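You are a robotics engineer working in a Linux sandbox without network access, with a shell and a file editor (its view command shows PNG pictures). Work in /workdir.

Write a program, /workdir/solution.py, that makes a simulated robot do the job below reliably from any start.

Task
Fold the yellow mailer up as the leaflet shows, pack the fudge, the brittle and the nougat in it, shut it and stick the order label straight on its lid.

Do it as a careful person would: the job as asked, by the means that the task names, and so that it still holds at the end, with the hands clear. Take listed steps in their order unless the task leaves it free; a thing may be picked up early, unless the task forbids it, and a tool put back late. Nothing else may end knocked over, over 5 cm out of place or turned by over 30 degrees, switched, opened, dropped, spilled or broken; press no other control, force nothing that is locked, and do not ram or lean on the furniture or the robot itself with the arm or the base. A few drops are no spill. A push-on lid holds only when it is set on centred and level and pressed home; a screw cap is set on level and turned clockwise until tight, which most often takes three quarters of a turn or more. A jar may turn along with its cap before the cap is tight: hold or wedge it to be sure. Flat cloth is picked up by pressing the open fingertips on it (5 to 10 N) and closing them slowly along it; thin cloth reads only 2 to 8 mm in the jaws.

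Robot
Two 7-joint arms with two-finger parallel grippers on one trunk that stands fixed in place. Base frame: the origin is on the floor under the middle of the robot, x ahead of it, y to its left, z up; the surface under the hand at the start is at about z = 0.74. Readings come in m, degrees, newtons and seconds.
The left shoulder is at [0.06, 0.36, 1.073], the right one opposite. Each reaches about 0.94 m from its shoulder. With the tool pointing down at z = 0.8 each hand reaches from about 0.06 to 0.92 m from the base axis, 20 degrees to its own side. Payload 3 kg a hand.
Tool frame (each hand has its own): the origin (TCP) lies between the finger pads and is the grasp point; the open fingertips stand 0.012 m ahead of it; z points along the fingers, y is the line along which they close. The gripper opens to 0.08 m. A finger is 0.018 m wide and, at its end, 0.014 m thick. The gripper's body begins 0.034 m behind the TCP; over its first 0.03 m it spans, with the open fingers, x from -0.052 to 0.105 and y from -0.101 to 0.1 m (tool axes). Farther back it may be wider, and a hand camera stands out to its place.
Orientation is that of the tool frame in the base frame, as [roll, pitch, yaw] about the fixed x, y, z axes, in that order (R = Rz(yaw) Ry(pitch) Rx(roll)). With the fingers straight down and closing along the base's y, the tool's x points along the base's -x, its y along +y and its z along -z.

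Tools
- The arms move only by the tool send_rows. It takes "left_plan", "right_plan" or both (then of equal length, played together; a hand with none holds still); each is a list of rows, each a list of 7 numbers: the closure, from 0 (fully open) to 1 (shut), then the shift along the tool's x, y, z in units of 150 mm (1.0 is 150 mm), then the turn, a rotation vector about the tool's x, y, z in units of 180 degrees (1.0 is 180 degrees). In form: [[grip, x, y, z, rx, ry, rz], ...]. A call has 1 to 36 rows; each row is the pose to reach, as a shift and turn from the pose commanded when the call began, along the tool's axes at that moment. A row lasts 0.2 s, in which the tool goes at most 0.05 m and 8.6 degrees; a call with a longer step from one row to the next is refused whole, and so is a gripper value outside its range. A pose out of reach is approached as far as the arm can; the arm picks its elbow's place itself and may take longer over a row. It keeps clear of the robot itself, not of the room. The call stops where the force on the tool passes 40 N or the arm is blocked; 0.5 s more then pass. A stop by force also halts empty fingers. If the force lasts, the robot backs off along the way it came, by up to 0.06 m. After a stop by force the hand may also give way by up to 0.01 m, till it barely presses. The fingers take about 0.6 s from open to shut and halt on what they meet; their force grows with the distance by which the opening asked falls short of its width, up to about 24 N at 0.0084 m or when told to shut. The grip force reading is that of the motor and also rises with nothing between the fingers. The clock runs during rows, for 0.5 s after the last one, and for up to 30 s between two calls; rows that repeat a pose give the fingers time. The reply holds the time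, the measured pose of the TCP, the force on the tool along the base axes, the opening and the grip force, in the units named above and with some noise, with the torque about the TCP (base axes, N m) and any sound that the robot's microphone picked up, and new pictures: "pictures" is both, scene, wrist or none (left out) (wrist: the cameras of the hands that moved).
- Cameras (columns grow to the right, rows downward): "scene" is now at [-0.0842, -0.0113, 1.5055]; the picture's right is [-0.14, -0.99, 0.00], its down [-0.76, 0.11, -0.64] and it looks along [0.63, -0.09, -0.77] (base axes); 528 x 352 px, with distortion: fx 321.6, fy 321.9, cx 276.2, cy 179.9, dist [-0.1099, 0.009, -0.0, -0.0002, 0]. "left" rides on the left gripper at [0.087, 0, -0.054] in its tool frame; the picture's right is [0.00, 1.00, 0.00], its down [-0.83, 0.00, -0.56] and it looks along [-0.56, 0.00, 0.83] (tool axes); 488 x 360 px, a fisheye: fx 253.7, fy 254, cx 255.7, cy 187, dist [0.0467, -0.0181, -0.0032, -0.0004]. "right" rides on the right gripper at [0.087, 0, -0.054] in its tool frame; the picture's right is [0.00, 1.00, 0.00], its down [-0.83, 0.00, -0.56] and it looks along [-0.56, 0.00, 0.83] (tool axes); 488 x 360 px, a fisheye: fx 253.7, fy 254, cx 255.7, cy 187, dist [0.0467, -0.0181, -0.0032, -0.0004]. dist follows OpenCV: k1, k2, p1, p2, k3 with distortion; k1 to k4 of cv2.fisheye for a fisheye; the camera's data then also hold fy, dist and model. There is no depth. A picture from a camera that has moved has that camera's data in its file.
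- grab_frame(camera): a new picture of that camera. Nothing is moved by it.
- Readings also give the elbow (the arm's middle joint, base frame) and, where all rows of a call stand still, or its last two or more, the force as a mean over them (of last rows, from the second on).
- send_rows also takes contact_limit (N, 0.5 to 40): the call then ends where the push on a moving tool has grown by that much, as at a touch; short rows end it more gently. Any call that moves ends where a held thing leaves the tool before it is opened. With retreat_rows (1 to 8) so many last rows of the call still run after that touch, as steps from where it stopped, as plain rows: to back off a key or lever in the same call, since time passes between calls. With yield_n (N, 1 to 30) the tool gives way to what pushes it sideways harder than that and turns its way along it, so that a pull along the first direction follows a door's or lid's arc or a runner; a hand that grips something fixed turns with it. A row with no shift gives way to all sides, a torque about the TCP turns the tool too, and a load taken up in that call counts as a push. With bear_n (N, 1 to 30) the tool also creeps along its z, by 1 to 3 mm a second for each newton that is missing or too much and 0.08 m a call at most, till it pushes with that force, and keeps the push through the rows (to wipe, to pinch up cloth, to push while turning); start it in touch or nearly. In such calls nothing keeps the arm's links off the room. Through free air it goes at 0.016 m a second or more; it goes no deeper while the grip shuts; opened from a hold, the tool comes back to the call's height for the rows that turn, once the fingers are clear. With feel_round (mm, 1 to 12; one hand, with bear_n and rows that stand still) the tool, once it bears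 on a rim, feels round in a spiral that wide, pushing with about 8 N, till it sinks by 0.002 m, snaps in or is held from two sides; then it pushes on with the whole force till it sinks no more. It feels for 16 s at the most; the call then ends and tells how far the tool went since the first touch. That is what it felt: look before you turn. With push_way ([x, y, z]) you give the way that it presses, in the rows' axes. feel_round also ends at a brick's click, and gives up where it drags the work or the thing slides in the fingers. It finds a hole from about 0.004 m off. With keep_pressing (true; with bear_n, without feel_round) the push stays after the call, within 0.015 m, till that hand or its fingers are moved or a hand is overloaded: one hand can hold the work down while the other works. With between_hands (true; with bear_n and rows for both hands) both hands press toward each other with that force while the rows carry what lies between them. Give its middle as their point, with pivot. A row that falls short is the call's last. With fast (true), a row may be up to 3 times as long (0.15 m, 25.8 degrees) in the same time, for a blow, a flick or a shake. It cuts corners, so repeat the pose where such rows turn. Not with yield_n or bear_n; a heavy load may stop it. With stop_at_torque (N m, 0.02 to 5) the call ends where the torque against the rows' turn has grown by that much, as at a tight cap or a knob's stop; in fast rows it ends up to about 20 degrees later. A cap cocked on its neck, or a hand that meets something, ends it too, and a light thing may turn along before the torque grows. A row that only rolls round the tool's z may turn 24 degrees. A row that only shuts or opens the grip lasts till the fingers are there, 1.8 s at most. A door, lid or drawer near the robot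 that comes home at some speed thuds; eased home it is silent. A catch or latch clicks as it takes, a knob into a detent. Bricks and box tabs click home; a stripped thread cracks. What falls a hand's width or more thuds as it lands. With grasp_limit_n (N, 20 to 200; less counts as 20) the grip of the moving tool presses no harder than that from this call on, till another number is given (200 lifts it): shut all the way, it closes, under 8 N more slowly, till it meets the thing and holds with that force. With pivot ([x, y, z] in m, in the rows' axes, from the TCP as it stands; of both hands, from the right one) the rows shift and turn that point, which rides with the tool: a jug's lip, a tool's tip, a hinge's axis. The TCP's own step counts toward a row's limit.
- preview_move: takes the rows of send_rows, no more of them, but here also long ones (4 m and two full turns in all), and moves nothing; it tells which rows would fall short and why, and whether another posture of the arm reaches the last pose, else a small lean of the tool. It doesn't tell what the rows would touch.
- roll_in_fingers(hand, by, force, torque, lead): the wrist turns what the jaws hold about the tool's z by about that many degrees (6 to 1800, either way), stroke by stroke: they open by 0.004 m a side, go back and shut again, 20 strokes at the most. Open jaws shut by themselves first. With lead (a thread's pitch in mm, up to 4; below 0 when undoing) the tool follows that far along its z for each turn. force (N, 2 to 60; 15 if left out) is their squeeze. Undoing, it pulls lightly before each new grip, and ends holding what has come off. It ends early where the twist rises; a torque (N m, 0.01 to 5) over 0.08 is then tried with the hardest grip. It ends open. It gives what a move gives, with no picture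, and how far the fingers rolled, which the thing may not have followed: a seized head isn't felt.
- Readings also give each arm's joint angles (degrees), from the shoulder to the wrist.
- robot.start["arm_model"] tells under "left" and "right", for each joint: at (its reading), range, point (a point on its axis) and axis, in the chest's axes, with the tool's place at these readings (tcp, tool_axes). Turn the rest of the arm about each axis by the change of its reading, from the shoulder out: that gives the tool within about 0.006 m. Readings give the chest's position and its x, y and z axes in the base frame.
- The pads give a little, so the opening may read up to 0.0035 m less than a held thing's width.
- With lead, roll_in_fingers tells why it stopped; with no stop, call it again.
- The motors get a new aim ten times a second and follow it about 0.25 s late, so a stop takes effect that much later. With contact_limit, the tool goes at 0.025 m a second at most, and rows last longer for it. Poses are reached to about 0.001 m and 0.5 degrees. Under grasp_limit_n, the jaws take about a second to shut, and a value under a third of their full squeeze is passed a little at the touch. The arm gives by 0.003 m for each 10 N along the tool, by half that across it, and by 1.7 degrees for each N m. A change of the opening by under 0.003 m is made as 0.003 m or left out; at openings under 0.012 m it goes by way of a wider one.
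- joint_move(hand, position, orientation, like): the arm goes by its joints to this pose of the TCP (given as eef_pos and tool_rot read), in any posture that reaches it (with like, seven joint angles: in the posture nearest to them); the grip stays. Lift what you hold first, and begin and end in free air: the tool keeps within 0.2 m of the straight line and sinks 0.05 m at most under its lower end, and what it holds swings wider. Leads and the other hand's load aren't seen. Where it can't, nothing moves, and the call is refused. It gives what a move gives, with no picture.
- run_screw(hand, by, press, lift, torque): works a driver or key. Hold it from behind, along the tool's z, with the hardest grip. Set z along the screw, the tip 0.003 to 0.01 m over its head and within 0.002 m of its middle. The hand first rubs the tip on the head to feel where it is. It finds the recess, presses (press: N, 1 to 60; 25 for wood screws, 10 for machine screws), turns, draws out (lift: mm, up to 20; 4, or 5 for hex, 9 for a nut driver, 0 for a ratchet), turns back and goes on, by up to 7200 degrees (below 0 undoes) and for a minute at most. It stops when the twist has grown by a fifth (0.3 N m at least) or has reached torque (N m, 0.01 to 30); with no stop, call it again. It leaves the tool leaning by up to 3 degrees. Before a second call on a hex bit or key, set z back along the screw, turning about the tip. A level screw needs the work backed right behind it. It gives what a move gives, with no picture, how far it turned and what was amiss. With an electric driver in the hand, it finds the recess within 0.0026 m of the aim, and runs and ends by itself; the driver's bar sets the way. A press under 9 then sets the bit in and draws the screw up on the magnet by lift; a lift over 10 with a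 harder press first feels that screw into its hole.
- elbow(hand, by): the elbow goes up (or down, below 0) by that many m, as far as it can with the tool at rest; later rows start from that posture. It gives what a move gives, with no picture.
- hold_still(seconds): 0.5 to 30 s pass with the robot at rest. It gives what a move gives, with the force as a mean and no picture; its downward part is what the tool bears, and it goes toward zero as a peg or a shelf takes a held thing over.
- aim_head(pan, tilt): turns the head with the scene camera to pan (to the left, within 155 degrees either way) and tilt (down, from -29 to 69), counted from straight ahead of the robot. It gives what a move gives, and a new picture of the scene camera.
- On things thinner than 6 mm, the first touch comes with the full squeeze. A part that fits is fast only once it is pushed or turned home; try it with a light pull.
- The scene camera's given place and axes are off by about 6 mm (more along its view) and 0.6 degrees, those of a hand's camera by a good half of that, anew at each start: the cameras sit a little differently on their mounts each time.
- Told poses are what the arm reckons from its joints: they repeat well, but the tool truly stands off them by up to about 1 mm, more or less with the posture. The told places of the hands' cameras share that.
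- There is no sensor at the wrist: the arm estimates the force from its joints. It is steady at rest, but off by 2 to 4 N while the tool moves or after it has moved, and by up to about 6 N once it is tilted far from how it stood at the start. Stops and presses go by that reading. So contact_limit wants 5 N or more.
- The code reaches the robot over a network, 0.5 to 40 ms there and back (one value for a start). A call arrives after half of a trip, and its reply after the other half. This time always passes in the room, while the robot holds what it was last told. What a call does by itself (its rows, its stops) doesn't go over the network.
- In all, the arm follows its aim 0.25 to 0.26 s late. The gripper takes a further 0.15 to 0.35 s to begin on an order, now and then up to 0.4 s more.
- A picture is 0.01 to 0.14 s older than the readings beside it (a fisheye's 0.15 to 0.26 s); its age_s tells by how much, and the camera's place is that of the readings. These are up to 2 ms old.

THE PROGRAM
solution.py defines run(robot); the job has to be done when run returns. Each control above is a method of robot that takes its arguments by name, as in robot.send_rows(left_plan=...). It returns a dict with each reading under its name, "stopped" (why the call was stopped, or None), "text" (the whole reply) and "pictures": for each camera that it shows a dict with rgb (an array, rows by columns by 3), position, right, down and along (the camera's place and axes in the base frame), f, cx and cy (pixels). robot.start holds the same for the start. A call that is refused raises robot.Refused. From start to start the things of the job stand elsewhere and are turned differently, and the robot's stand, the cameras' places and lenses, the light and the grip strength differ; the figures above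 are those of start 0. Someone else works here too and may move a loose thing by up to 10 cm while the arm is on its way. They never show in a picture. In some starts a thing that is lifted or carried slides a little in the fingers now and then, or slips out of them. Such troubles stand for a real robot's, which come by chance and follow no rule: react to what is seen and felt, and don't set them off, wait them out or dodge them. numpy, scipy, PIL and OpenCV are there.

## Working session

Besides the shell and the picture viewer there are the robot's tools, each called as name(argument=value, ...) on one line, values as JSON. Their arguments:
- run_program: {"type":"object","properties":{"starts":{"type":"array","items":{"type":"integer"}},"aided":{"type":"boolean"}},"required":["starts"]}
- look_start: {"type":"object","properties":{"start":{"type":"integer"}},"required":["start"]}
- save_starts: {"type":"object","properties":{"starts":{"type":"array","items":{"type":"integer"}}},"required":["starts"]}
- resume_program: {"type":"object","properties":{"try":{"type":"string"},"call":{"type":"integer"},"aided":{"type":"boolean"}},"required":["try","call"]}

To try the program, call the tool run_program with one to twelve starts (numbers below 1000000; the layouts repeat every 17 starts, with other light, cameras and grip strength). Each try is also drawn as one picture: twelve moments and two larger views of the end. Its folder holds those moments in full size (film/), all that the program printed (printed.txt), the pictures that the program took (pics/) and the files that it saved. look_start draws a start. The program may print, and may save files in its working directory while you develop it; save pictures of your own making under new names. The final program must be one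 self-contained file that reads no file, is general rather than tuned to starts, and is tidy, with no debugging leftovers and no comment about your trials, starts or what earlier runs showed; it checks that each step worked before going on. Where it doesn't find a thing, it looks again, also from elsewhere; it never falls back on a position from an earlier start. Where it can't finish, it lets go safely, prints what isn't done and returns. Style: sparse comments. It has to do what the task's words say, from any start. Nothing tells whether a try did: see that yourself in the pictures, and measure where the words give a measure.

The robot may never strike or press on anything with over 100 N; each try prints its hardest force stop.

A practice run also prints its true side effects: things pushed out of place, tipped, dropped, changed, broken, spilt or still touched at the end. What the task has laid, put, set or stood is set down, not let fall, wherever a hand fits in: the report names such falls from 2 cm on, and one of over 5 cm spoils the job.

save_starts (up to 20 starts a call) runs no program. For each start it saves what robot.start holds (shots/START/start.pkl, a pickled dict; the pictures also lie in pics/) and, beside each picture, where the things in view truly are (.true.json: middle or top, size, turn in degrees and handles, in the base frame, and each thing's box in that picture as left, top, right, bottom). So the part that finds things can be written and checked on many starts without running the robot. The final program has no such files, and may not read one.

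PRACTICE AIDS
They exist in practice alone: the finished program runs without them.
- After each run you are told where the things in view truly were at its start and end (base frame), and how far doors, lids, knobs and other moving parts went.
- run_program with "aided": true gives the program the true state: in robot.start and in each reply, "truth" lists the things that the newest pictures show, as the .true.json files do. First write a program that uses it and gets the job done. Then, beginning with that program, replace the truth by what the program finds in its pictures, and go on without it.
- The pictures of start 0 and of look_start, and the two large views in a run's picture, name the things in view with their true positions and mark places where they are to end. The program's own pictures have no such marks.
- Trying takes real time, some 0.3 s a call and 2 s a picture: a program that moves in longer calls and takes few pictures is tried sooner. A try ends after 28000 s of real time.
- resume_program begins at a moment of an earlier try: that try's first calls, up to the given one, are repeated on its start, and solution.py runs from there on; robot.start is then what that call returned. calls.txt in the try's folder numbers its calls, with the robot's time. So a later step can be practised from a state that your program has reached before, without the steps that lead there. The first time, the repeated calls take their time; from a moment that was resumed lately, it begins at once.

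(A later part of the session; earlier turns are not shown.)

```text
truly, at the start (base frame, m): yellow mailer middle [0.605, 0.025, 0.741], turned -128.0 degrees; fudge middle [0.521, 0.269, 0.748], turned 133.0 degrees; yellow mailer inside top [0.608, 0.023, 0.743], turned -128.0 degrees; brittle middle [0.753, 0.376, 0.748], turned 63.0 degrees; nougat middle [0.67, 0.332, 0.748], turned 104.0 degrees; order label middle [0.496, -0.343, 0.815], turned -89.0 degrees; yellow mailer left front ear middle [0.61, 0.174, 0.741], turned to -0.0 degrees (shut 90.0, open 0.0); yellow mailer left inner wall middle [0.723, 0.178, 0.741], turned to 0.0 degrees (shut 90.0, open 0.0); yellow mailer left wall top middle [0.703, 0.153, 0.741], turned to 0.0 degrees (shut 90.0, open 0.0); label feeder middle [0.539, -0.343, 0.777], turned -89.0 degrees; yellow mailer left outer wall middle [0.683, 0.127, 0.741], turned to -0.0 degrees (shut 90.0, open 0.0); yellow mailer right back ear middle [0.6, -0.124, 0.741], turned to 0.0 degrees (shut 90.0, open 0.0); yellow mailer right lid wing middle [0.679, -0.169, 0.741], turned to 0.0 degrees (shut 90.0, open 0.0); yellow mailer right inner wall middle [0.487, -0.128, 0.741], turned to 0.0 degrees (shut 90.0, open 0.0); yellow mailer right wall top middle [0.507, -0.102, 0.741], turned to 0.0 degrees (shut 90.0, open 0.0); yellow mailer right outer wall middle [0.527, -0.076, 0.741], turned to -0.0 degrees (shut 90.0, open 0.0)
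truly, at the end (base frame, m): yellow mailer middle [0.523, 0.183, 0.741], turned -92.0 degrees; fudge middle [0.539, 0.476, 0.748], turned 135.0 degrees; yellow mailer inside top [0.527, 0.183, 0.743], turned -92.0 degrees; brittle middle [0.753, 0.376, 0.748], turned 63.0 degrees; nougat middle [0.675, 0.46, 0.748], turned 105.0 degrees; order label middle [0.496, -0.343, 0.815], turned -89.0 degrees; yellow mailer left lid wing middle [0.576, 0.291, 0.859], turned to 1.1 degrees (shut 90.0, open 0.0); yellow mailer left front ear middle [0.459, 0.306, 0.769], turned to -13.8 degrees (shut 90.0, open 0.0); label feeder middle [0.539, -0.343, 0.777], turned -89.0 degrees; yellow mailer left inner wall middle [0.528, 0.376, 0.743], turned to 1.1 degrees (shut 90.0, open 0.0); yellow mailer left wall top middle [0.527, 0.344, 0.742], turned to 1.0 degrees (shut 90.0, open 0.0); yellow mailer tuck flap middle [0.564, 0.182, 0.94], turned to 1.0 degrees (shut 90.0, open 0.0); yellow mailer left outer wall middle [0.526, 0.311, 0.742], turned to 0.1 degrees (shut 90.0, open 0.0); yellow mailer left back ear middle [0.593, 0.301, 0.77], turned to -19.2 degrees (shut 90.0, open 0.0); yellow mailer lid middle [0.574, 0.182, 0.858], turned to 5.0 degrees (shut 90.0, open 0.0); yellow mailer front wall middle [0.462, 0.185, 0.771], turned to 86.1 degrees (shut 90.0, open 0.0)
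truly, parts that move: yellow mailer left front ear turns from 90 (shut) to 0 (open) degrees: -0 at the start, -29.2 to -0 on the way, -13.8 at the end; yellow mailer left inner wall turns from 90 (shut) to 0 (open) degrees: 0 at the start, 0 to 1.3 on the way, 1.1 at the end; yellow mailer left wall top turns from 90 (shut) to 0 (open) degrees: 0 at the start, 0 to 1.6 on the way, 1 at the end; yellow mailer left outer wall turns from 90 (shut) to 0 (open) degrees: -0 at the start, -0 to 6.9 on the way, 0.1 at the end; yellow mailer right back ear turns from 90 (shut) to 0 (open) degrees: 0 at the start, -42.5 to 109.3 on the way, 54.5 at the end; yellow mailer right lid wing turns from 90 (shut) to 0 (open) degrees: 0 at the start, 0 to 0.1 on the way, 0.1 at the end; yellow mailer right inner wall turns from 90 (shut) to 0 (open) degrees: 0 at the start, -0.3 to 6.1 on the way, 0.3 at the end; yellow mailer right wall top turns from 90 (shut) to 0 (open) degrees: 0 at the start, -0.1 to 23.5 on the way, 23.5 at the end
Not done (the card does not stay folded): fold the side walls, pack the sweets, shut the mailer, stick the label on

start 4: the program ran to its end; ended at 405 s after 275 calls; force stops 5, the hardest at 40 N; side effects: none; picture: runs/061_start4/film.png
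truly, at the start (base frame, m): yellow mailer middle [0.574, 0.106, 0.741], turned -108.0 degrees; fudge middle [0.719, 0.424, 0.748], turned 169.0 degrees; yellow mailer inside top [0.578, 0.104, 0.743], turned -108.0 degrees; brittle middle [0.425, 0.297, 0.748], turned -116.0 degrees; nougat middle [0.564, 0.4, 0.748], turned 142.0 degrees; order label middle [0.695, -0.242, 0.815], turned -107.0 degrees; yellow mailer right inner wall middle [0.514, -0.078, 0.741], turned to 0.0 degrees (shut 90.0, open 0.0); yellow mailer right wall top middle [0.524, -0.047, 0.741], turned to 0.0 degrees (shut 90.0, open 0.0); yellow mailer right outer wall middle [0.534, -0.016, 0.741], turned to -0.0 degrees (shut 90.0, open 0.0); yellow mailer right back ear middle [0.619, -0.037, 0.741], turned to 0.0 degrees (shut 90.0, open 0.0); yellow mailer left front ear middle [0.529, 0.248, 0.741], turned to -0.0 degrees (shut 90.0, open 0.0); yellow mailer right front ear middle [0.454, 0.018, 0.741], turned to -0.0 degrees (shut 90.0, open 0.0); yellow mailer right lid wing middle [0.708, -0.053, 0.741], turned to 0.0 degrees (shut 90.0, open 0.0); yellow mailer left inner wall middle [0.634, 0.289, 0.741], turned to 0.0 degrees (shut 90.0, open 0.0); label feeder middle [0.736, -0.254, 0.777], turned -107.0 degrees; yellow mailer left wall top middle [0.624, 0.259, 0.741], turned to 0.0 degrees (shut 90.0, open 0.0)
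truly, at the end (base frame, m): yellow mailer middle [0.54, 0.062, 0.741], turned -97.0 degrees; fudge middle [0.719, 0.424, 0.748], turned 169.0 degrees; yellow mailer inside top [0.544, 0.061, 0.743], turned -97.0 degrees; brittle middle [0.425, 0.297, 0.748], turned -116.0 degrees; nougat middle [0.564, 0.4, 0.748], turned 142.0 degrees; order label middle [0.695, -0.242, 0.815], turned -107.0 degrees; yellow mailer left front ear middle [0.482, 0.187, 0.77], turned to -34.1 degrees (shut 90.0, open 0.0); yellow mailer left inner wall middle [0.564, 0.253, 0.742], turned to -0.0 degrees (shut 90.0, open 0.0); yellow mailer left wall top middle [0.56, 0.221, 0.742], turned to -0.0 degrees (shut 90.0, open 0.0); yellow mailer left lid wing middle [0.614, 0.162, 0.859], turned to 0.1 degrees (shut 90.0, open 0.0); yellow mailer left outer wall middle [0.556, 0.189, 0.742], turned to 0.4 degrees (shut 90.0, open 0.0)
truly, parts that move: yellow mailer right inner wall turns from 90 (shut) to 0 (open) degrees: 0 at the start, 0 to 0.4 on the way, 0.4 at the end; yellow mailer right wall top turns from 90 (shut) to 0 (open) degrees: 0 at the start, -0.2 to 0.3 on the way, 0.3 at the end; yellow mailer right outer wall turns from 90 (shut) to 0 (open) degrees: -0 at the start, -0.1 to 0.4 on the way, 0 at the end; yellow mailer right back ear turns from 90 (shut) to 0 (open) degrees: 0 at the start, -51.8 to 84.4 on the way, 41.5 at the end; yellow mailer left front ear turns from 90 (shut) to 0 (open) degrees: -0 at the start, -62.3 to 0.1 on the way, -34.1 at the end; yellow mailer right front ear turns from 90 (shut) to 0 (open) degrees: -0 at the start, -62.7 to 145.3 on the way, 84.7 at the end; yellow mailer right lid wing turns from 90 (shut) to 0 (open) degrees: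 0 at the start, -0.1 to 0.1 on the way, -0.1 at the end; yellow mailer left inner wall turns from 90 (shut) to 0 (open) degrees: 0 at the start, 0 to 0 on the way, -0 at the end
Not done (the card does not stay folded): fold the side walls, pack the sweets, shut the mailer, stick the label on

start 6: the program ran to its end; ended at 610 s after 390 calls; force stops 4, the hardest at 42 N; side effects: none; picture: runs/061_start6/film.png
truly, at the start (base frame, m): yellow mailer middle [0.479, -0.021, 0.741], turned -76.0 degrees; fudge middle [0.636, 0.371, 0.748], turned 168.0 degrees; yellow mailer inside top [0.483, -0.02, 0.743], turned -76.0 degrees; brittle middle [0.42, 0.389, 0.748], turned 137.0 degrees; nougat middle [0.687, 0.223, 0.748], turned -11.0 degrees; order label middle [0.699, -0.276, 0.815], turned -83.0 degrees; yellow mailer right outer wall middle [0.51, -0.145, 0.741], turned to -0.0 degrees (shut 90.0, open 0.0); yellow mailer right wall top middle [0.518, -0.177, 0.741], turned to 0.0 degrees (shut 90.0, open 0.0); yellow mailer right back ear middle [0.593, -0.117, 0.741], turned to 0.0 degrees (shut 90.0, open 0.0); yellow mailer right inner wall middle [0.526, -0.209, 0.741], turned to 0.0 degrees (shut 90.0, open 0.0); yellow mailer right front ear middle [0.424, -0.16, 0.741], turned to -0.0 degrees (shut 90.0, open 0.0); yellow mailer back wall middle [0.565, 0.0, 0.741], turned to -0.0 degrees (shut 90.0, open 0.0); yellow mailer front wall middle [0.394, -0.043, 0.741], turned to 0.0 degrees (shut 90.0, open 0.0); yellow mailer right lid wing middle [0.677, -0.084, 0.741], turned to 0.0 degrees (shut 90.0, open 0.0); yellow mailer lid middle [0.649, 0.022, 0.741], turned to -0.0 degrees (shut 90.0, open 0.0); yellow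 mailer left outer wall middle [0.448, 0.103, 0.741], turned to -0.0 degrees (shut 90.0, open 0.0)
truly, at the end (base frame, m): yellow mailer middle [0.494, 0.009, 0.741], turned -85.0 degrees; fudge middle [0.48, 0.492, 0.748], turned 168.0 degrees; yellow mailer inside top [0.498, 0.009, 0.743], turned -85.0 degrees; brittle middle [0.42, 0.389, 0.748], turned 137.0 degrees; nougat middle [0.599, 0.536, 0.748], turned -12.0 degrees; order label middle [0.699, -0.276, 0.815], turned -83.0 degrees; yellow mailer left inner wall middle [0.476, 0.201, 0.742], turned to 0.1 degrees (shut 90.0, open 0.0); yellow mailer right inner wall middle [0.512, -0.183, 0.742], turned to 0.1 degrees (shut 90.0, open 0.0); yellow mailer left wall top middle [0.479, 0.169, 0.742], turned to -0.2 degrees (shut 90.0, open 0.0); yellow mailer left front ear middle [0.413, 0.121, 0.77], turned to -24.8 degrees (shut 90.0, open 0.0); yellow mailer left lid wing middle [0.578, 0.126, 0.824], turned to -4.0 degrees (shut 90.0, open 0.0); yellow mailer right front ear middle [0.438, -0.116, 0.77], turned to -19.7 degrees (shut 90.0, open 0.0); yellow mailer right wall top middle [0.509, -0.151, 0.742], turned to -0.1 degrees (shut 90.0, open 0.0)
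truly, parts that move: yellow mailer right outer wall turns from 90 (shut) to 0 (open) degrees: -0 at the start, -0 to 0.8 on the way, 0 at the end; yellow mailer right wall top turns from 90 (shut) to 0 (open) degrees: 0 at the start, -0.2 to 0.1 on the way, -0.1 at the end; yellow mailer right back ear turns from 90 (shut) to 0 (open) degrees: 0 at the start, 0 to 0.1 on the way, 0.1 at the end; yellow mailer right inner wall turns from 90 (shut) to 0 (open) degrees: 0 at the start, 0 to 0.1 on the way, 0.1 at the end; yellow mailer right front ear turns from 90 (shut) to 0 (open) degrees: -0 at the start, -49.2 to -0 on the way, -19.7 at the end; yellow mailer back wall turns from 90 (shut) to 0 (open) degrees: -0 at the start, -0 to 79 on the way, 26.8 at the end; yellow mailer front wall turns from 90 (shut) to 0 (open) degrees: 0 at the start, 0 to 152.2 on the way, 90 at the end; yellow mailer right lid wing turns from 90 (shut) to 0 (open) degrees: 0 at the start, -13.9 to 4.9 on the way, 4.9 at the end
Not done (the card does not stay folded): fold the side walls, pack the sweets, shut the mailer, stick the label on

start 7: the program ran to its end; ended at 766 s after 467 calls; force stops 1, the hardest at 40 N; side effects: none; picture: runs/061_start7/film.png
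truly, at the start (base frame, m): yellow mailer middle [0.574, -0.169, 0.741], turned 21.0 degrees; fudge middle [0.637, 0.288, 0.748], turned 57.0 degrees; yellow mailer inside top [0.572, -0.165, 0.743], turned 21.0 degrees; brittle middle [0.532, 0.251, 0.748], turned -60.0 degrees; nougat middle [0.494, 0.144, 0.748], turned 41.0 degrees; order label middle [0.634, -0.478, 0.815], turned -111.0 degrees; yellow mailer front wall middle [0.606, -0.251, 0.741], turned to 0.0 degrees (shut 90.0, open 0.0); yellow mailer left front ear middle [0.493, -0.294, 0.741], turned to -0.0 degrees (shut 90.0, open 0.0); label feeder middle [0.674, -0.494, 0.777], turned -111.0 degrees; yellow mailer tuck flap middle [0.48, 0.072, 0.741], turned to -0.0 degrees (shut 90.0, open 0.0); yellow mailer left outer wall middle [0.455, -0.215, 0.741], turned to -0.0 degrees (shut 90.0, open 0.0); yellow mailer left wall top middle [0.424, -0.227, 0.741], turned to -0.0 degrees (shut 90.0, open 0.0); yellow mailer right lid wing middle [0.611, 0.035, 0.741], turned to 0.0 degrees (shut 90.0, open 0.0); yellow mailer right front ear middle [0.718, -0.206, 0.741], turned to -0.0 degrees (shut 90.0, open 0.0); yellow mailer left inner wall middle [0.394, -0.239, 0.741], turned to -0.0 degrees (shut 90.0, open 0.0); yellow mailer lid middle [0.51, -0.005, 0.741], turned to -0.0 degrees (shut 90.0, open 0.0)
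truly, at the end (base frame, m): yellow mailer middle [0.463, -0.094, 0.804], turned -47.0 degrees; fudge middle [0.66, 0.346, 0.748], turned 57.0 degrees; yellow mailer inside top [0.464, -0.093, 0.801], turned -47.0 degrees; brittle middle [0.569, 0.416, 0.748], turned -60.0 degrees; nougat middle [0.467, 0.446, 0.748], turned 42.0 degrees; order label middle [0.634, -0.478, 0.815], turned -111.0 degrees; label feeder middle [0.674, -0.494, 0.777], turned -111.0 degrees; yellow mailer right front ear middle [0.549, -0.149, 0.838], turned to 83.5 degrees (shut 90.0, open 0.0); yellow mailer right outer wall middle [0.56, -0.164, 0.802], turned to 49.3 degrees (shut 90.0, open 0.0); yellow mailer front wall middle [0.48, -0.082, 0.869], turned to 86.3 degrees (shut 90.0, open 0.0)
truly, parts that move: yellow mailer front wall turns from 90 (shut) to 0 (open) degrees: 0 at the start, 0 to 155.4 on the way, 86.3 at the end; yellow mailer left front ear turns from 90 (shut) to 0 (open) degrees: -0 at the start, -60.3 to -0 on the way, -31.8 at the end; yellow mailer tuck flap turns from 90 (shut) to 0 (open) degrees: -0 at the start, -0 to 3.1 on the way, 1.2 at the end; yellow mailer left outer wall turns from 90 (shut) to 0 (open) degrees: -0 at the start, -0 to 6.8 on the way, 0.8 at the end; yellow mailer left wall top turns from 90 (shut) to 0 (open) degrees: -0 at the start, -0.1 to 1.3 on the way, 0.9 at the end; yellow mailer right lid wing turns from 90 (shut) to 0 (open) degrees: 0 at the start, -0.3 to 1.5 on the way, 1.5 at the end; yellow mailer right front ear turns from 90 (shut) to 0 (open) degrees: -0 at the start, -60.3 to 146.2 on the way, 83.5 at the end; yellow mailer left inner wall turns from 90 (shut) to 0 (open) degrees: -0 at the start, -0 to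 0.8 on the way, 0.6 at the end
Not done (the mailer is not in sight): fold the side walls, pack the sweets, shut the mailer, stick the label on

start 8: the program ran to its end; ended at 458 s after 287 calls; force stops 1, the hardest at 40 N; side effects: none; picture: runs/061_start8/film.png
truly, at the start (base frame, m): yellow mailer middle [0.556, 0.114, 0.741], turned 174.0 degrees; fudge middle [0.411, 0.294, 0.748], turned 172.0 degrees; yellow mailer inside top [0.556, 0.11, 0.743], turned 174.0 degrees; brittle middle [0.407, 0.403, 0.748], turned -26.0 degrees; nougat middle [0.603, 0.367, 0.748], turned -37.0 degrees; order label middle [0.624, -0.232, 0.815], turned -113.0 degrees; yellow mailer right lid wing middle [0.429, -0.05, 0.741], turned to 0.0 degrees (shut 90.0, open 0.0); yellow mailer lid middle [0.537, -0.061, 0.741], turned to -0.0 degrees (shut 90.0, open 0.0); yellow mailer tuck flap middle [0.528, -0.144, 0.741], turned to -0.0 degrees (shut 90.0, open 0.0); yellow mailer back wall middle [0.546, 0.025, 0.741], turned to -0.0 degrees (shut 90.0, open 0.0); yellow mailer right back ear middle [0.426, 0.04, 0.741], turned to 0.0 degrees (shut 90.0, open 0.0); yellow mailer left lid wing middle [0.645, -0.074, 0.741], turned to 0.0 degrees (shut 90.0, open 0.0); yellow mailer right outer wall middle [0.429, 0.127, 0.741], turned to -0.0 degrees (shut 90.0, open 0.0); yellow mailer left back ear middle [0.667, 0.014, 0.741], turned to 0.0 degrees (shut 90.0, open 0.0); yellow mailer right wall top middle [0.396, 0.131, 0.741], turned to 0.0 degrees (shut 90.0, open 0.0); yellow mailer right inner wall middle [0.364, 0.134, 0.741], turned to 0.0 degrees (shut 90.0, open 0.0)
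truly, at the end (base frame, m): yellow mailer middle [0.589, 0.156, 0.775], turned 147.0 degrees; fudge middle [0.494, 0.475, 0.748], turned 172.0 degrees; yellow mailer inside top [0.587, 0.152, 0.774], turned 147.0 degrees; brittle middle [0.407, 0.403, 0.748], turned -26.0 degrees; nougat middle [0.6, 0.43, 0.748], turned -37.0 degrees; order label middle [0.624, -0.232, 0.815], turned -113.0 degrees; yellow mailer right front ear middle [0.517, 0.258, 0.839], turned to -33.4 degrees (shut 90.0, open 0.0); yellow mailer right inner wall middle [0.427, 0.261, 0.775], turned to -0.0 degrees (shut 90.0, open 0.0); yellow mailer right wall top middle [0.454, 0.243, 0.775], turned to -0.0 degrees (shut 90.0, open 0.0); yellow mailer right outer wall middle [0.482, 0.225, 0.775], turned to 0.0 degrees (shut 90.0, open 0.0); yellow mailer front wall middle [0.608, 0.184, 0.832], turned to 88.4 degrees (shut 90.0, open 0.0); label feeder middle [0.664, -0.249, 0.777], turned -113.0 degrees; yellow mailer right back ear middle [0.446, 0.157, 0.742], turned to 0.0 degrees (shut 90.0, open 0.0)
truly, parts that move: yellow mailer right lid wing turns from 90 (shut) to 0 (open) degrees: 0 at the start, 0 to 0.1 on the way, -0 at the end; yellow mailer lid turns from 90 (shut) to 0 (open) degrees: -0 at the start, -0 to 18.5 on the way, 5.8 at the end; yellow mailer tuck flap turns from 90 (shut) to 0 (open) degrees: -0 at the start, -0 to 4.8 on the way, 1.3 at the end; yellow mailer back wall turns from 90 (shut) to 0 (open) degrees: -0 at the start, -0 to 77.6 on the way, 33.1 at the end; yellow mailer right back ear turns from 90 (shut) to 0 (open) degrees: 0 at the start, 0 to 0 on the way, 0 at the end; yellow mailer left lid wing turns from 90 (shut) to 0 (open) degrees: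 0 at the start, 0 to 0.1 on the way, 0.1 at the end; yellow mailer right outer wall turns from 90 (shut) to 0 (open) degrees: -0 at the start, -0 to 0.7 on the way, 0 at the end; yellow mailer left back ear turns from 90 (shut) to 0 (open) degrees: 0 at the start, 0 to 0.1 on the way, 0.1 at the end
Not done (the mailer is not in sight): fold the back wall, fold the side walls, pack the sweets, shut the mailer, stick the label on

start 9: the program ran to its end; ended at 600 s after 394 calls; force stops 3, the hardest at 48 N; side effects: none; picture: runs/061_start9/film.png
truly, at the start (base frame, m): yellow mailer middle [0.629, -0.001, 0.741], turned -172.0 degrees; fudge middle [0.499, 0.239, 0.748], turned 129.0 degrees; yellow mailer inside top [0.629, -0.005, 0.743], turned -172.0 degrees; brittle middle [0.656, 0.316, 0.748], turned -70.0 degrees; nougat middle [0.496, 0.387, 0.748], turned 102.0 degrees; order label middle [0.46, -0.359, 0.815], turned -112.0 degrees; yellow mailer right back ear middle [0.522, -0.105, 0.741], turned to 0.0 degrees (shut 90.0, open 0.0); yellow mailer right lid wing middle [0.547, -0.192, 0.741], turned to 0.0 degrees (shut 90.0, open 0.0); yellow mailer right outer wall middle [0.502, -0.02, 0.741], turned to -0.0 degrees (shut 90.0, open 0.0); yellow mailer back wall middle [0.642, -0.089, 0.741], turned to -0.0 degrees (shut 90.0, open 0.0); yellow mailer right wall top middle [0.469, -0.025, 0.741], turned to 0.0 degrees (shut 90.0, open 0.0); yellow mailer right inner wall middle [0.437, -0.029, 0.741], turned to 0.0 degrees (shut 90.0, open 0.0); yellow mailer lid middle [0.654, -0.175, 0.741], turned to -0.0 degrees (shut 90.0, open 0.0); yellow mailer right front ear middle [0.496, 0.068, 0.741], turned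 to -0.0 degrees (shut 90.0, open 0.0); yellow mailer tuck flap middle [0.666, -0.257, 0.741], turned to -0.0 degrees (shut 90.0, open 0.0); yellow mailer front wall middle [0.616, 0.086, 0.741], turned to 0.0 degrees (shut 90.0, open 0.0)
truly, at the end (base frame, m): yellow mailer middle [0.517, 0.151, 0.741], turned -81.0 degrees; fudge middle [0.585, 0.537, 0.748], turned 129.0 degrees; yellow mailer inside top [0.521, 0.152, 0.743], turned -81.0 degrees; brittle middle [0.66, 0.431, 0.748], turned -69.0 degrees; nougat middle [0.495, 0.461, 0.748], turned 102.0 degrees; order label middle [0.46, -0.359, 0.815], turned -112.0 degrees; label feeder middle [0.5, -0.376, 0.777], turned -112.0 degrees; yellow mailer left lid wing middle [0.548, 0.266, 0.858], turned to 1.5 degrees (shut 90.0, open 0.0); yellow mailer left inner wall middle [0.487, 0.342, 0.743], turned to 0.6 degrees (shut 90.0, open 0.0); yellow mailer left front ear middle [0.432, 0.259, 0.769], turned to -16.5 degrees (shut 90.0, open 0.0); yellow mailer left wall top middle [0.492, 0.31, 0.742], turned to 0.4 degrees (shut 90.0, open 0.0); yellow mailer left outer wall middle [0.497, 0.278, 0.742], turned to 0.3 degrees (shut 90.0, open 0.0); yellow mailer left back ear middle [0.564, 0.28, 0.77], turned to -17.0 degrees (shut 90.0, open 0.0); yellow mailer tuck flap middle [0.552, 0.157, 0.939], turned to 0.9 degrees (shut 90.0, open 0.0); yellow mailer lid middle [0.566, 0.159, 0.857], turned to 8.0 degrees (shut 90.0, open 0.0); yellow mailer front wall middle [0.458, 0.142, 0.771], turned to 87.8 degrees (shut 90.0, open 0.0)
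truly, parts that move: yellow mailer right back ear turns from 90 (shut) to 0 (open) degrees: 0 at the start, -43.6 to 145 on the way, 87.7 at the end; yellow mailer right lid wing turns from 90 (shut) to 0 (open) degrees: 0 at the start, -1.5 to 0.1 on the way, -1.1 at the end; yellow mailer right outer wall turns from 90 (shut) to 0 (open) degrees: -0 at the start, -0 to 90.4 on the way, 51.9 at the end; yellow mailer back wall turns from 90 (shut) to 0 (open) degrees: -0 at the start, -0 to 151.9 on the way, 91.1 at the end; yellow mailer right wall top turns from 90 (shut) to 0 (open) degrees: 0 at the start, -0.1 to 79.8 on the way, 41.1 at the end; yellow mailer right inner wall turns from 90 (shut) to 0 (open) degrees: 0 at the start, 0 to 111 on the way, 61.6 at the end; yellow mailer lid turns from 90 (shut) to 0 (open) degrees: -0 at the start, -0 to 19.7 on the way, 8 at the end; yellow mailer right front ear turns from 90 (shut) to 0 (open) degrees: -0 at the start, -35.8 to 129.9 on the way, 85.2 at the end
Not done (the card does not stay folded): fold the side walls, pack the sweets, shut the mailer, stick the label on

start 11: the program ran to its end; ended at 834 s after 491 calls; force stops 0; side effects: none; picture: runs/061_start11/film.png
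truly, at the start (base frame, m): yellow mailer middle [0.596, -0.115, 0.741], turned 56.0 degrees; fudge middle [0.453, 0.298, 0.748], turned -141.0 degrees; yellow mailer inside top [0.593, -0.113, 0.743], turned 56.0 degrees; brittle middle [0.794, 0.308, 0.748], turned 82.0 degrees; nougat middle [0.703, 0.177, 0.748], turned 159.0 degrees; order label middle [0.65, -0.382, 0.815], turned -55.0 degrees; label feeder middle [0.685, -0.357, 0.777], turned -55.0 degrees; yellow mailer left front ear middle [0.6, -0.264, 0.741], turned to -0.0 degrees (shut 90.0, open 0.0); yellow mailer front wall middle [0.669, -0.165, 0.741], turned to 0.0 degrees (shut 90.0, open 0.0); yellow mailer left outer wall middle [0.524, -0.22, 0.741], turned to -0.0 degrees (shut 90.0, open 0.0); yellow mailer right inner wall middle [0.705, 0.045, 0.741], turned to 0.0 degrees (shut 90.0, open 0.0); yellow mailer left wall top middle [0.506, -0.248, 0.741], turned to 0.0 degrees (shut 90.0, open 0.0); yellow mailer right back ear middle [0.592, 0.034, 0.741], turned to 0.0 degrees (shut 90.0, open 0.0); yellow mailer right lid wing middle [0.512, 0.075, 0.741], turned to 0.0 degrees (shut 90.0, open 0.0); yellow mailer right wall top middle [0.687, 0.018, 0.741], turned to 0.0 degrees (shut 90.0, open 0.0); yellow mailer left inner wall middle [0.487, -0.274, 0.741], turned to 0.0 degrees (shut 90.0, open 0.0)
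truly, at the end (base frame, m): yellow mailer middle [0.448, 0.057, 0.742], turned -53.0 degrees; fudge middle [0.632, 0.415, 0.748], turned -141.0 degrees; yellow mailer inside top [0.451, 0.059, 0.743], turned -53.0 degrees; brittle middle [0.794, 0.308, 0.748], turned 82.0 degrees; nougat middle [0.689, 0.519, 0.748], turned 159.0 degrees; order label middle [0.65, -0.382, 0.815], turned -55.0 degrees; yellow mailer left lid wing middle [0.425, 0.176, 0.859], turned to 1.5 degrees (shut 90.0, open 0.0); yellow mailer left back ear middle [0.43, 0.194, 0.77], turned to -20.8 degrees (shut 90.0, open 0.0); yellow mailer left inner wall middle [0.33, 0.21, 0.742], turned to 0.3 degrees (shut 90.0, open 0.0); label feeder middle [0.685, -0.357, 0.777], turned -55.0 degrees; yellow mailer tuck flap middle [0.486, 0.086, 0.941], turned to -1.1 degrees (shut 90.0, open 0.0); yellow mailer left wall top middle [0.35, 0.185, 0.742], turned to 0.3 degrees (shut 90.0, open 0.0); yellow mailer left outer wall middle [0.37, 0.159, 0.742], turned to -0.1 degrees (shut 90.0, open 0.0); yellow mailer lid middle [0.491, 0.09, 0.858], turned to 6.7 degrees (shut 90.0, open 0.0)
truly, parts that move: yellow mailer left front ear turns from 90 (shut) to 0 (open) degrees: -0 at the start, -59 to 0.1 on the way, -30.6 at the end; yellow mailer front wall turns from 90 (shut) to 0 (open) degrees: 0 at the start, 0 to 155 on the way, 89.3 at the end; yellow mailer left outer wall turns from 90 (shut) to 0 (open) degrees: -0 at the start, -0.1 to 6.2 on the way, -0.1 at the end; yellow mailer right inner wall turns from 90 (shut) to 0 (open) degrees: 0 at the start, 0 to 111.7 on the way, 28 at the end; yellow mailer left wall top turns from 90 (shut) to 0 (open) degrees: 0 at the start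, -0.2 to 1.6 on the way, 0.3 at the end; yellow mailer right back ear turns from 90 (shut) to 0 (open) degrees: 0 at the start, -45.6 to 124.7 on the way, 70.1 at the end; yellow mailer right lid wing turns from 90 (shut) to 0 (open) degrees: 0 at the start, -0.8 to 0 on the way, -0.6 at the end; yellow mailer right wall top turns from 90 (shut) to 0 (open) degrees: 0 at the start, 0 to 110.9 on the way, 23.9 at the end
Not done (the card does not stay folded): fold the side walls, pack the sweets, shut the mailer, stick the label on

start 12: the program ran to its end; ended at 792 s after 470 calls; force stops 0; side effects: none; picture: runs/061_start12/film.png
truly, at the start (base frame, m): yellow mailer middle [0.667, -0.107, 0.741], turned 29.0 degrees; fudge middle [0.415, 0.31, 0.748], turned 67.0 degrees; yellow mailer inside top [0.665, -0.103, 0.743], turned 29.0 degrees; brittle middle [0.59, 0.259, 0.748], turned -151.0 degrees; nougat middle [0.722, 0.172, 0.748], turned -19.0 degrees; order label middle [0.686, -0.4, 0.815], turned -57.0 degrees; yellow mailer tuck flap middle [0.542, 0.12, 0.741], turned to -0.0 degrees (shut 90.0, open 0.0); yellow mailer left front ear middle [0.604, -0.242, 0.741], turned to -0.0 degrees (shut 90.0, open 0.0); yellow mailer left wall top middle [0.527, -0.185, 0.741], turned to 0.0 degrees (shut 90.0, open 0.0); yellow mailer left inner wall middle [0.498, -0.2, 0.741], turned to 0.0 degrees (shut 90.0, open 0.0); yellow mailer left outer wall middle [0.555, -0.169, 0.741], turned to -0.0 degrees (shut 90.0, open 0.0); yellow mailer lid middle [0.582, 0.047, 0.741], turned to -0.0 degrees (shut 90.0, open 0.0); label feeder middle [0.722, -0.376, 0.777], turned -57.0 degrees; yellow mailer front wall middle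 [0.71, -0.184, 0.741], turned to 0.0 degrees (shut 90.0, open 0.0); yellow mailer left lid wing middle [0.487, -0.005, 0.741], turned to 0.0 degrees (shut 90.0, open 0.0); yellow mailer left back ear middle [0.519, -0.089, 0.741], turned to 0.0 degrees (shut 90.0, open 0.0)
truly, at the end (base frame, m): yellow mailer middle [0.473, 0.045, 0.741], turned -67.0 degrees; fudge middle [0.403, 0.32, 0.748], turned 48.0 degrees; yellow mailer inside top [0.476, 0.046, 0.743], turned -67.0 degrees; brittle middle [0.672, 0.414, 0.748], turned -153.0 degrees; nougat middle [0.584, 0.489, 0.748], turned -20.0 degrees; order label middle [0.686, -0.4, 0.815], turned -57.0 degrees; yellow mailer left lid wing middle [0.482, 0.167, 0.859], turned to 1.5 degrees (shut 90.0, open 0.0); yellow mailer left inner wall middle [0.397, 0.222, 0.742], turned to 0.3 degrees (shut 90.0, open 0.0); yellow mailer left back ear middle [0.489, 0.181, 0.769], turned to -18.0 degrees (shut 90.0, open 0.0); yellow mailer left wall top middle [0.41, 0.193, 0.742], turned to 0.3 degrees (shut 90.0, open 0.0); label feeder middle [0.722, -0.376, 0.777], turned -57.0 degrees; yellow mailer left outer wall middle [0.423, 0.162, 0.742], turned to 0.1 degrees (shut 90.0, open 0.0); yellow mailer tuck flap middle [0.52, 0.065, 0.941], turned to -1.1 degrees (shut 90.0, open 0.0); yellow mailer left front ear middle [0.36, 0.124, 0.77], turned to -30.4 degrees (shut 90.0, open 0.0)
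truly, parts that move: yellow mailer tuck flap turns from 90 (shut) to 0 (open) degrees: -0 at the start, -1.5 to 4.8 on the way, -1.1 at the end; yellow mailer left front ear turns from 90 (shut) to 0 (open) degrees: -0 at the start, -58.3 to -0 on the way, -30.4 at the end; yellow mailer left wall top turns from 90 (shut) to 0 (open) degrees: 0 at the start, -0.2 to 1.3 on the way, 0.3 at the end; yellow mailer left inner wall turns from 90 (shut) to 0 (open) degrees: 0 at the start, 0 to 1 on the way, 0.3 at the end; yellow mailer left outer wall turns from 90 (shut) to 0 (open) degrees: -0 at the start, -0.2 to 7.2 on the way, 0.1 at the end; yellow mailer lid turns from 90 (shut) to 0 (open) degrees: -0 at the start, -0 to 18.1 on the way, 6.6 at the end; yellow mailer front wall turns from 90 (shut) to 0 (open) degrees: 0 at the start, 0 to 154.8 on the way, 89.4 at the end; yellow mailer left lid wing turns from 90 (shut) to 0 (open) degrees: 0 at the start, 0 to 6.4 on the way, 1.5 at the end
Not done (the card does not stay folded): fold the side walls, pack the sweets, shut the mailer, stick the label on

start 13: the program ran to its end; ended at 451 s after 317 calls; force stops 4, the hardest at 40 N; side effects: none; picture: runs/061_start13/film.png
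truly, at the start (base frame, m): yellow mailer middle [0.513, -0.006, 0.741], turned -80.0 degrees; fudge middle [0.341, 0.352, 0.748], turned -143.0 degrees; yellow mailer inside top [0.517, -0.006, 0.743], turned -80.0 degrees; brittle middle [0.439, 0.277, 0.748], turned 96.0 degrees; nougat middle [0.618, 0.277, 0.748], turned 159.0 degrees; order label middle [0.351, -0.399, 0.815], turned -67.0 degrees; yellow mailer left inner wall middle [0.48, 0.184, 0.741], turned to 0.0 degrees (shut 90.0, open 0.0); yellow mailer left wall top middle [0.485, 0.152, 0.741], turned to 0.0 degrees (shut 90.0, open 0.0); yellow mailer left outer wall middle [0.491, 0.12, 0.741], turned to -0.0 degrees (shut 90.0, open 0.0); yellow mailer right inner wall middle [0.546, -0.197, 0.741], turned to 0.0 degrees (shut 90.0, open 0.0); yellow mailer left back ear middle [0.578, 0.128, 0.741], turned to 0.0 degrees (shut 90.0, open 0.0); yellow mailer right wall top middle [0.54, -0.165, 0.741], turned to 0.0 degrees (shut 90.0, open 0.0); yellow mailer right back ear middle [0.619, -0.111, 0.741], turned to 0.0 degrees (shut 90.0, open 0.0); leaflet middle [0.803, 0.344, 0.873], turned -89.0 degrees; yellow mailer right outer wall middle [0.534, -0.133, 0.741], turned to -0.0 degrees (shut 90.0, open 0.0); yellow mailer left front ear middle [0.406, 0.098, 0.741], turned to -0.0 degrees (shut 90.0, open 0.0)
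truly, at the end (base frame, m): yellow mailer middle [0.492, -0.009, 0.742], turned -10.0 degrees; fudge middle [0.341, 0.352, 0.748], turned -143.0 degrees; yellow mailer inside top [0.493, -0.005, 0.743], turned -10.0 degrees; brittle middle [0.435, 0.416, 0.748], turned 96.0 degrees; nougat middle [0.523, 0.521, 0.748], turned 159.0 degrees; order label middle [0.351, -0.399, 0.815], turned -67.0 degrees; label feeder middle [0.391, -0.382, 0.777], turned -67.0 degrees; yellow mailer tuck flap middle [0.529, 0.195, 0.875], turned to 1.3 degrees (shut 90.0, open 0.0); yellow mailer left lid wing middle [0.411, 0.157, 0.817], turned to 0.1 degrees (shut 90.0, open 0.0); yellow mailer lid middle [0.518, 0.137, 0.816], turned to 9.4 degrees (shut 90.0, open 0.0)
truly, parts that move: yellow mailer left inner wall turns from 90 (shut) to 0 (open) degrees: 0 at the start, 0 to 0 on the way, 0 at the end; yellow mailer left wall top turns from 90 (shut) to 0 (open) degrees: 0 at the start, 0 to 0 on the way, 0 at the end; yellow mailer left outer wall turns from 90 (shut) to 0 (open) degrees: -0 at the start, -0 to 0.4 on the way, 0.1 at the end; yellow mailer right inner wall turns from 90 (shut) to 0 (open) degrees: 0 at the start, 0 to 0.1 on the way, 0.1 at the end; yellow mailer left back ear turns from 90 (shut) to 0 (open) degrees: 0 at the start, 0 to 0.1 on the way, 0.1 at the end; yellow mailer right wall top turns from 90 (shut) to 0 (open) degrees: 0 at the start, -0.1 to 0 on the way, -0.1 at the end; yellow mailer right back ear turns from 90 (shut) to 0 (open) degrees: 0 at the start, 0 to 0.1 on the way, 0 at the end; yellow mailer right outer wall turns from 90 (shut) to 0 (open) degrees: -0 at the start, -0 to 0.3 on the way, 0 at the end
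Not done (the card does not stay folded): fold the back wall, fold the side walls, pack the sweets, shut the mailer, stick the label on
```

```bash
cd /workdir; ls; ls runs | tail -30; wc -l src/*.py; cat lg
```

```text
__pycache__
dev
lf
lg
mk
pics
runs
shots
solution.py
src
start0
v
053_start5
053_start6
053_start8
054_start1
055_start6
056_start14
057_start0
057_start1
057_start11
057_start14
057_start3
057_start9
058_start9
059_start0
059_start11
059_start14
059_start9
060_start14
061_start0
061_start1
061_start11
061_start12
061_start13
061_start2
061_start3
061_start4
061_start6
061_start7
061_start8
061_start9
  221 src/a_motion.py
  239 src/b_vision.py
  110 src/b_vthings.py
  254 src/c_fold.py
  196 src/d_lid.py
   99 src/e_plan.py
  290 src/f_job.py
  236 src/g_steps.py
 1645 total
#!/bin/bash
# lg START [regex]: log of the latest run on that start (RUN=nnn for another)
d=$(ls -d /workdir/runs/${RUN}*_start$1 | tail -1); echo $d
grep -E "${2:-.}" $d/log.txt | grep -v '^  ' | sed -E 's/ out of reach, approached as far as the arm can//; s/; the commanded pose is now the measured one//; s/ \(the readings are from after the stop\)//; s/the arm would meet //g; s/ degrees//g; s/short by //g; s/ rt=[0-9]+//; s/\/nan//g' | if [ -z "$P" ]; then sed -E 's/ g[0-9.\/]+//g; s/ ([LR])\[[^]]*\] F/ \1/g'; else cat; fi | cut -c1-${W:-190}
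```

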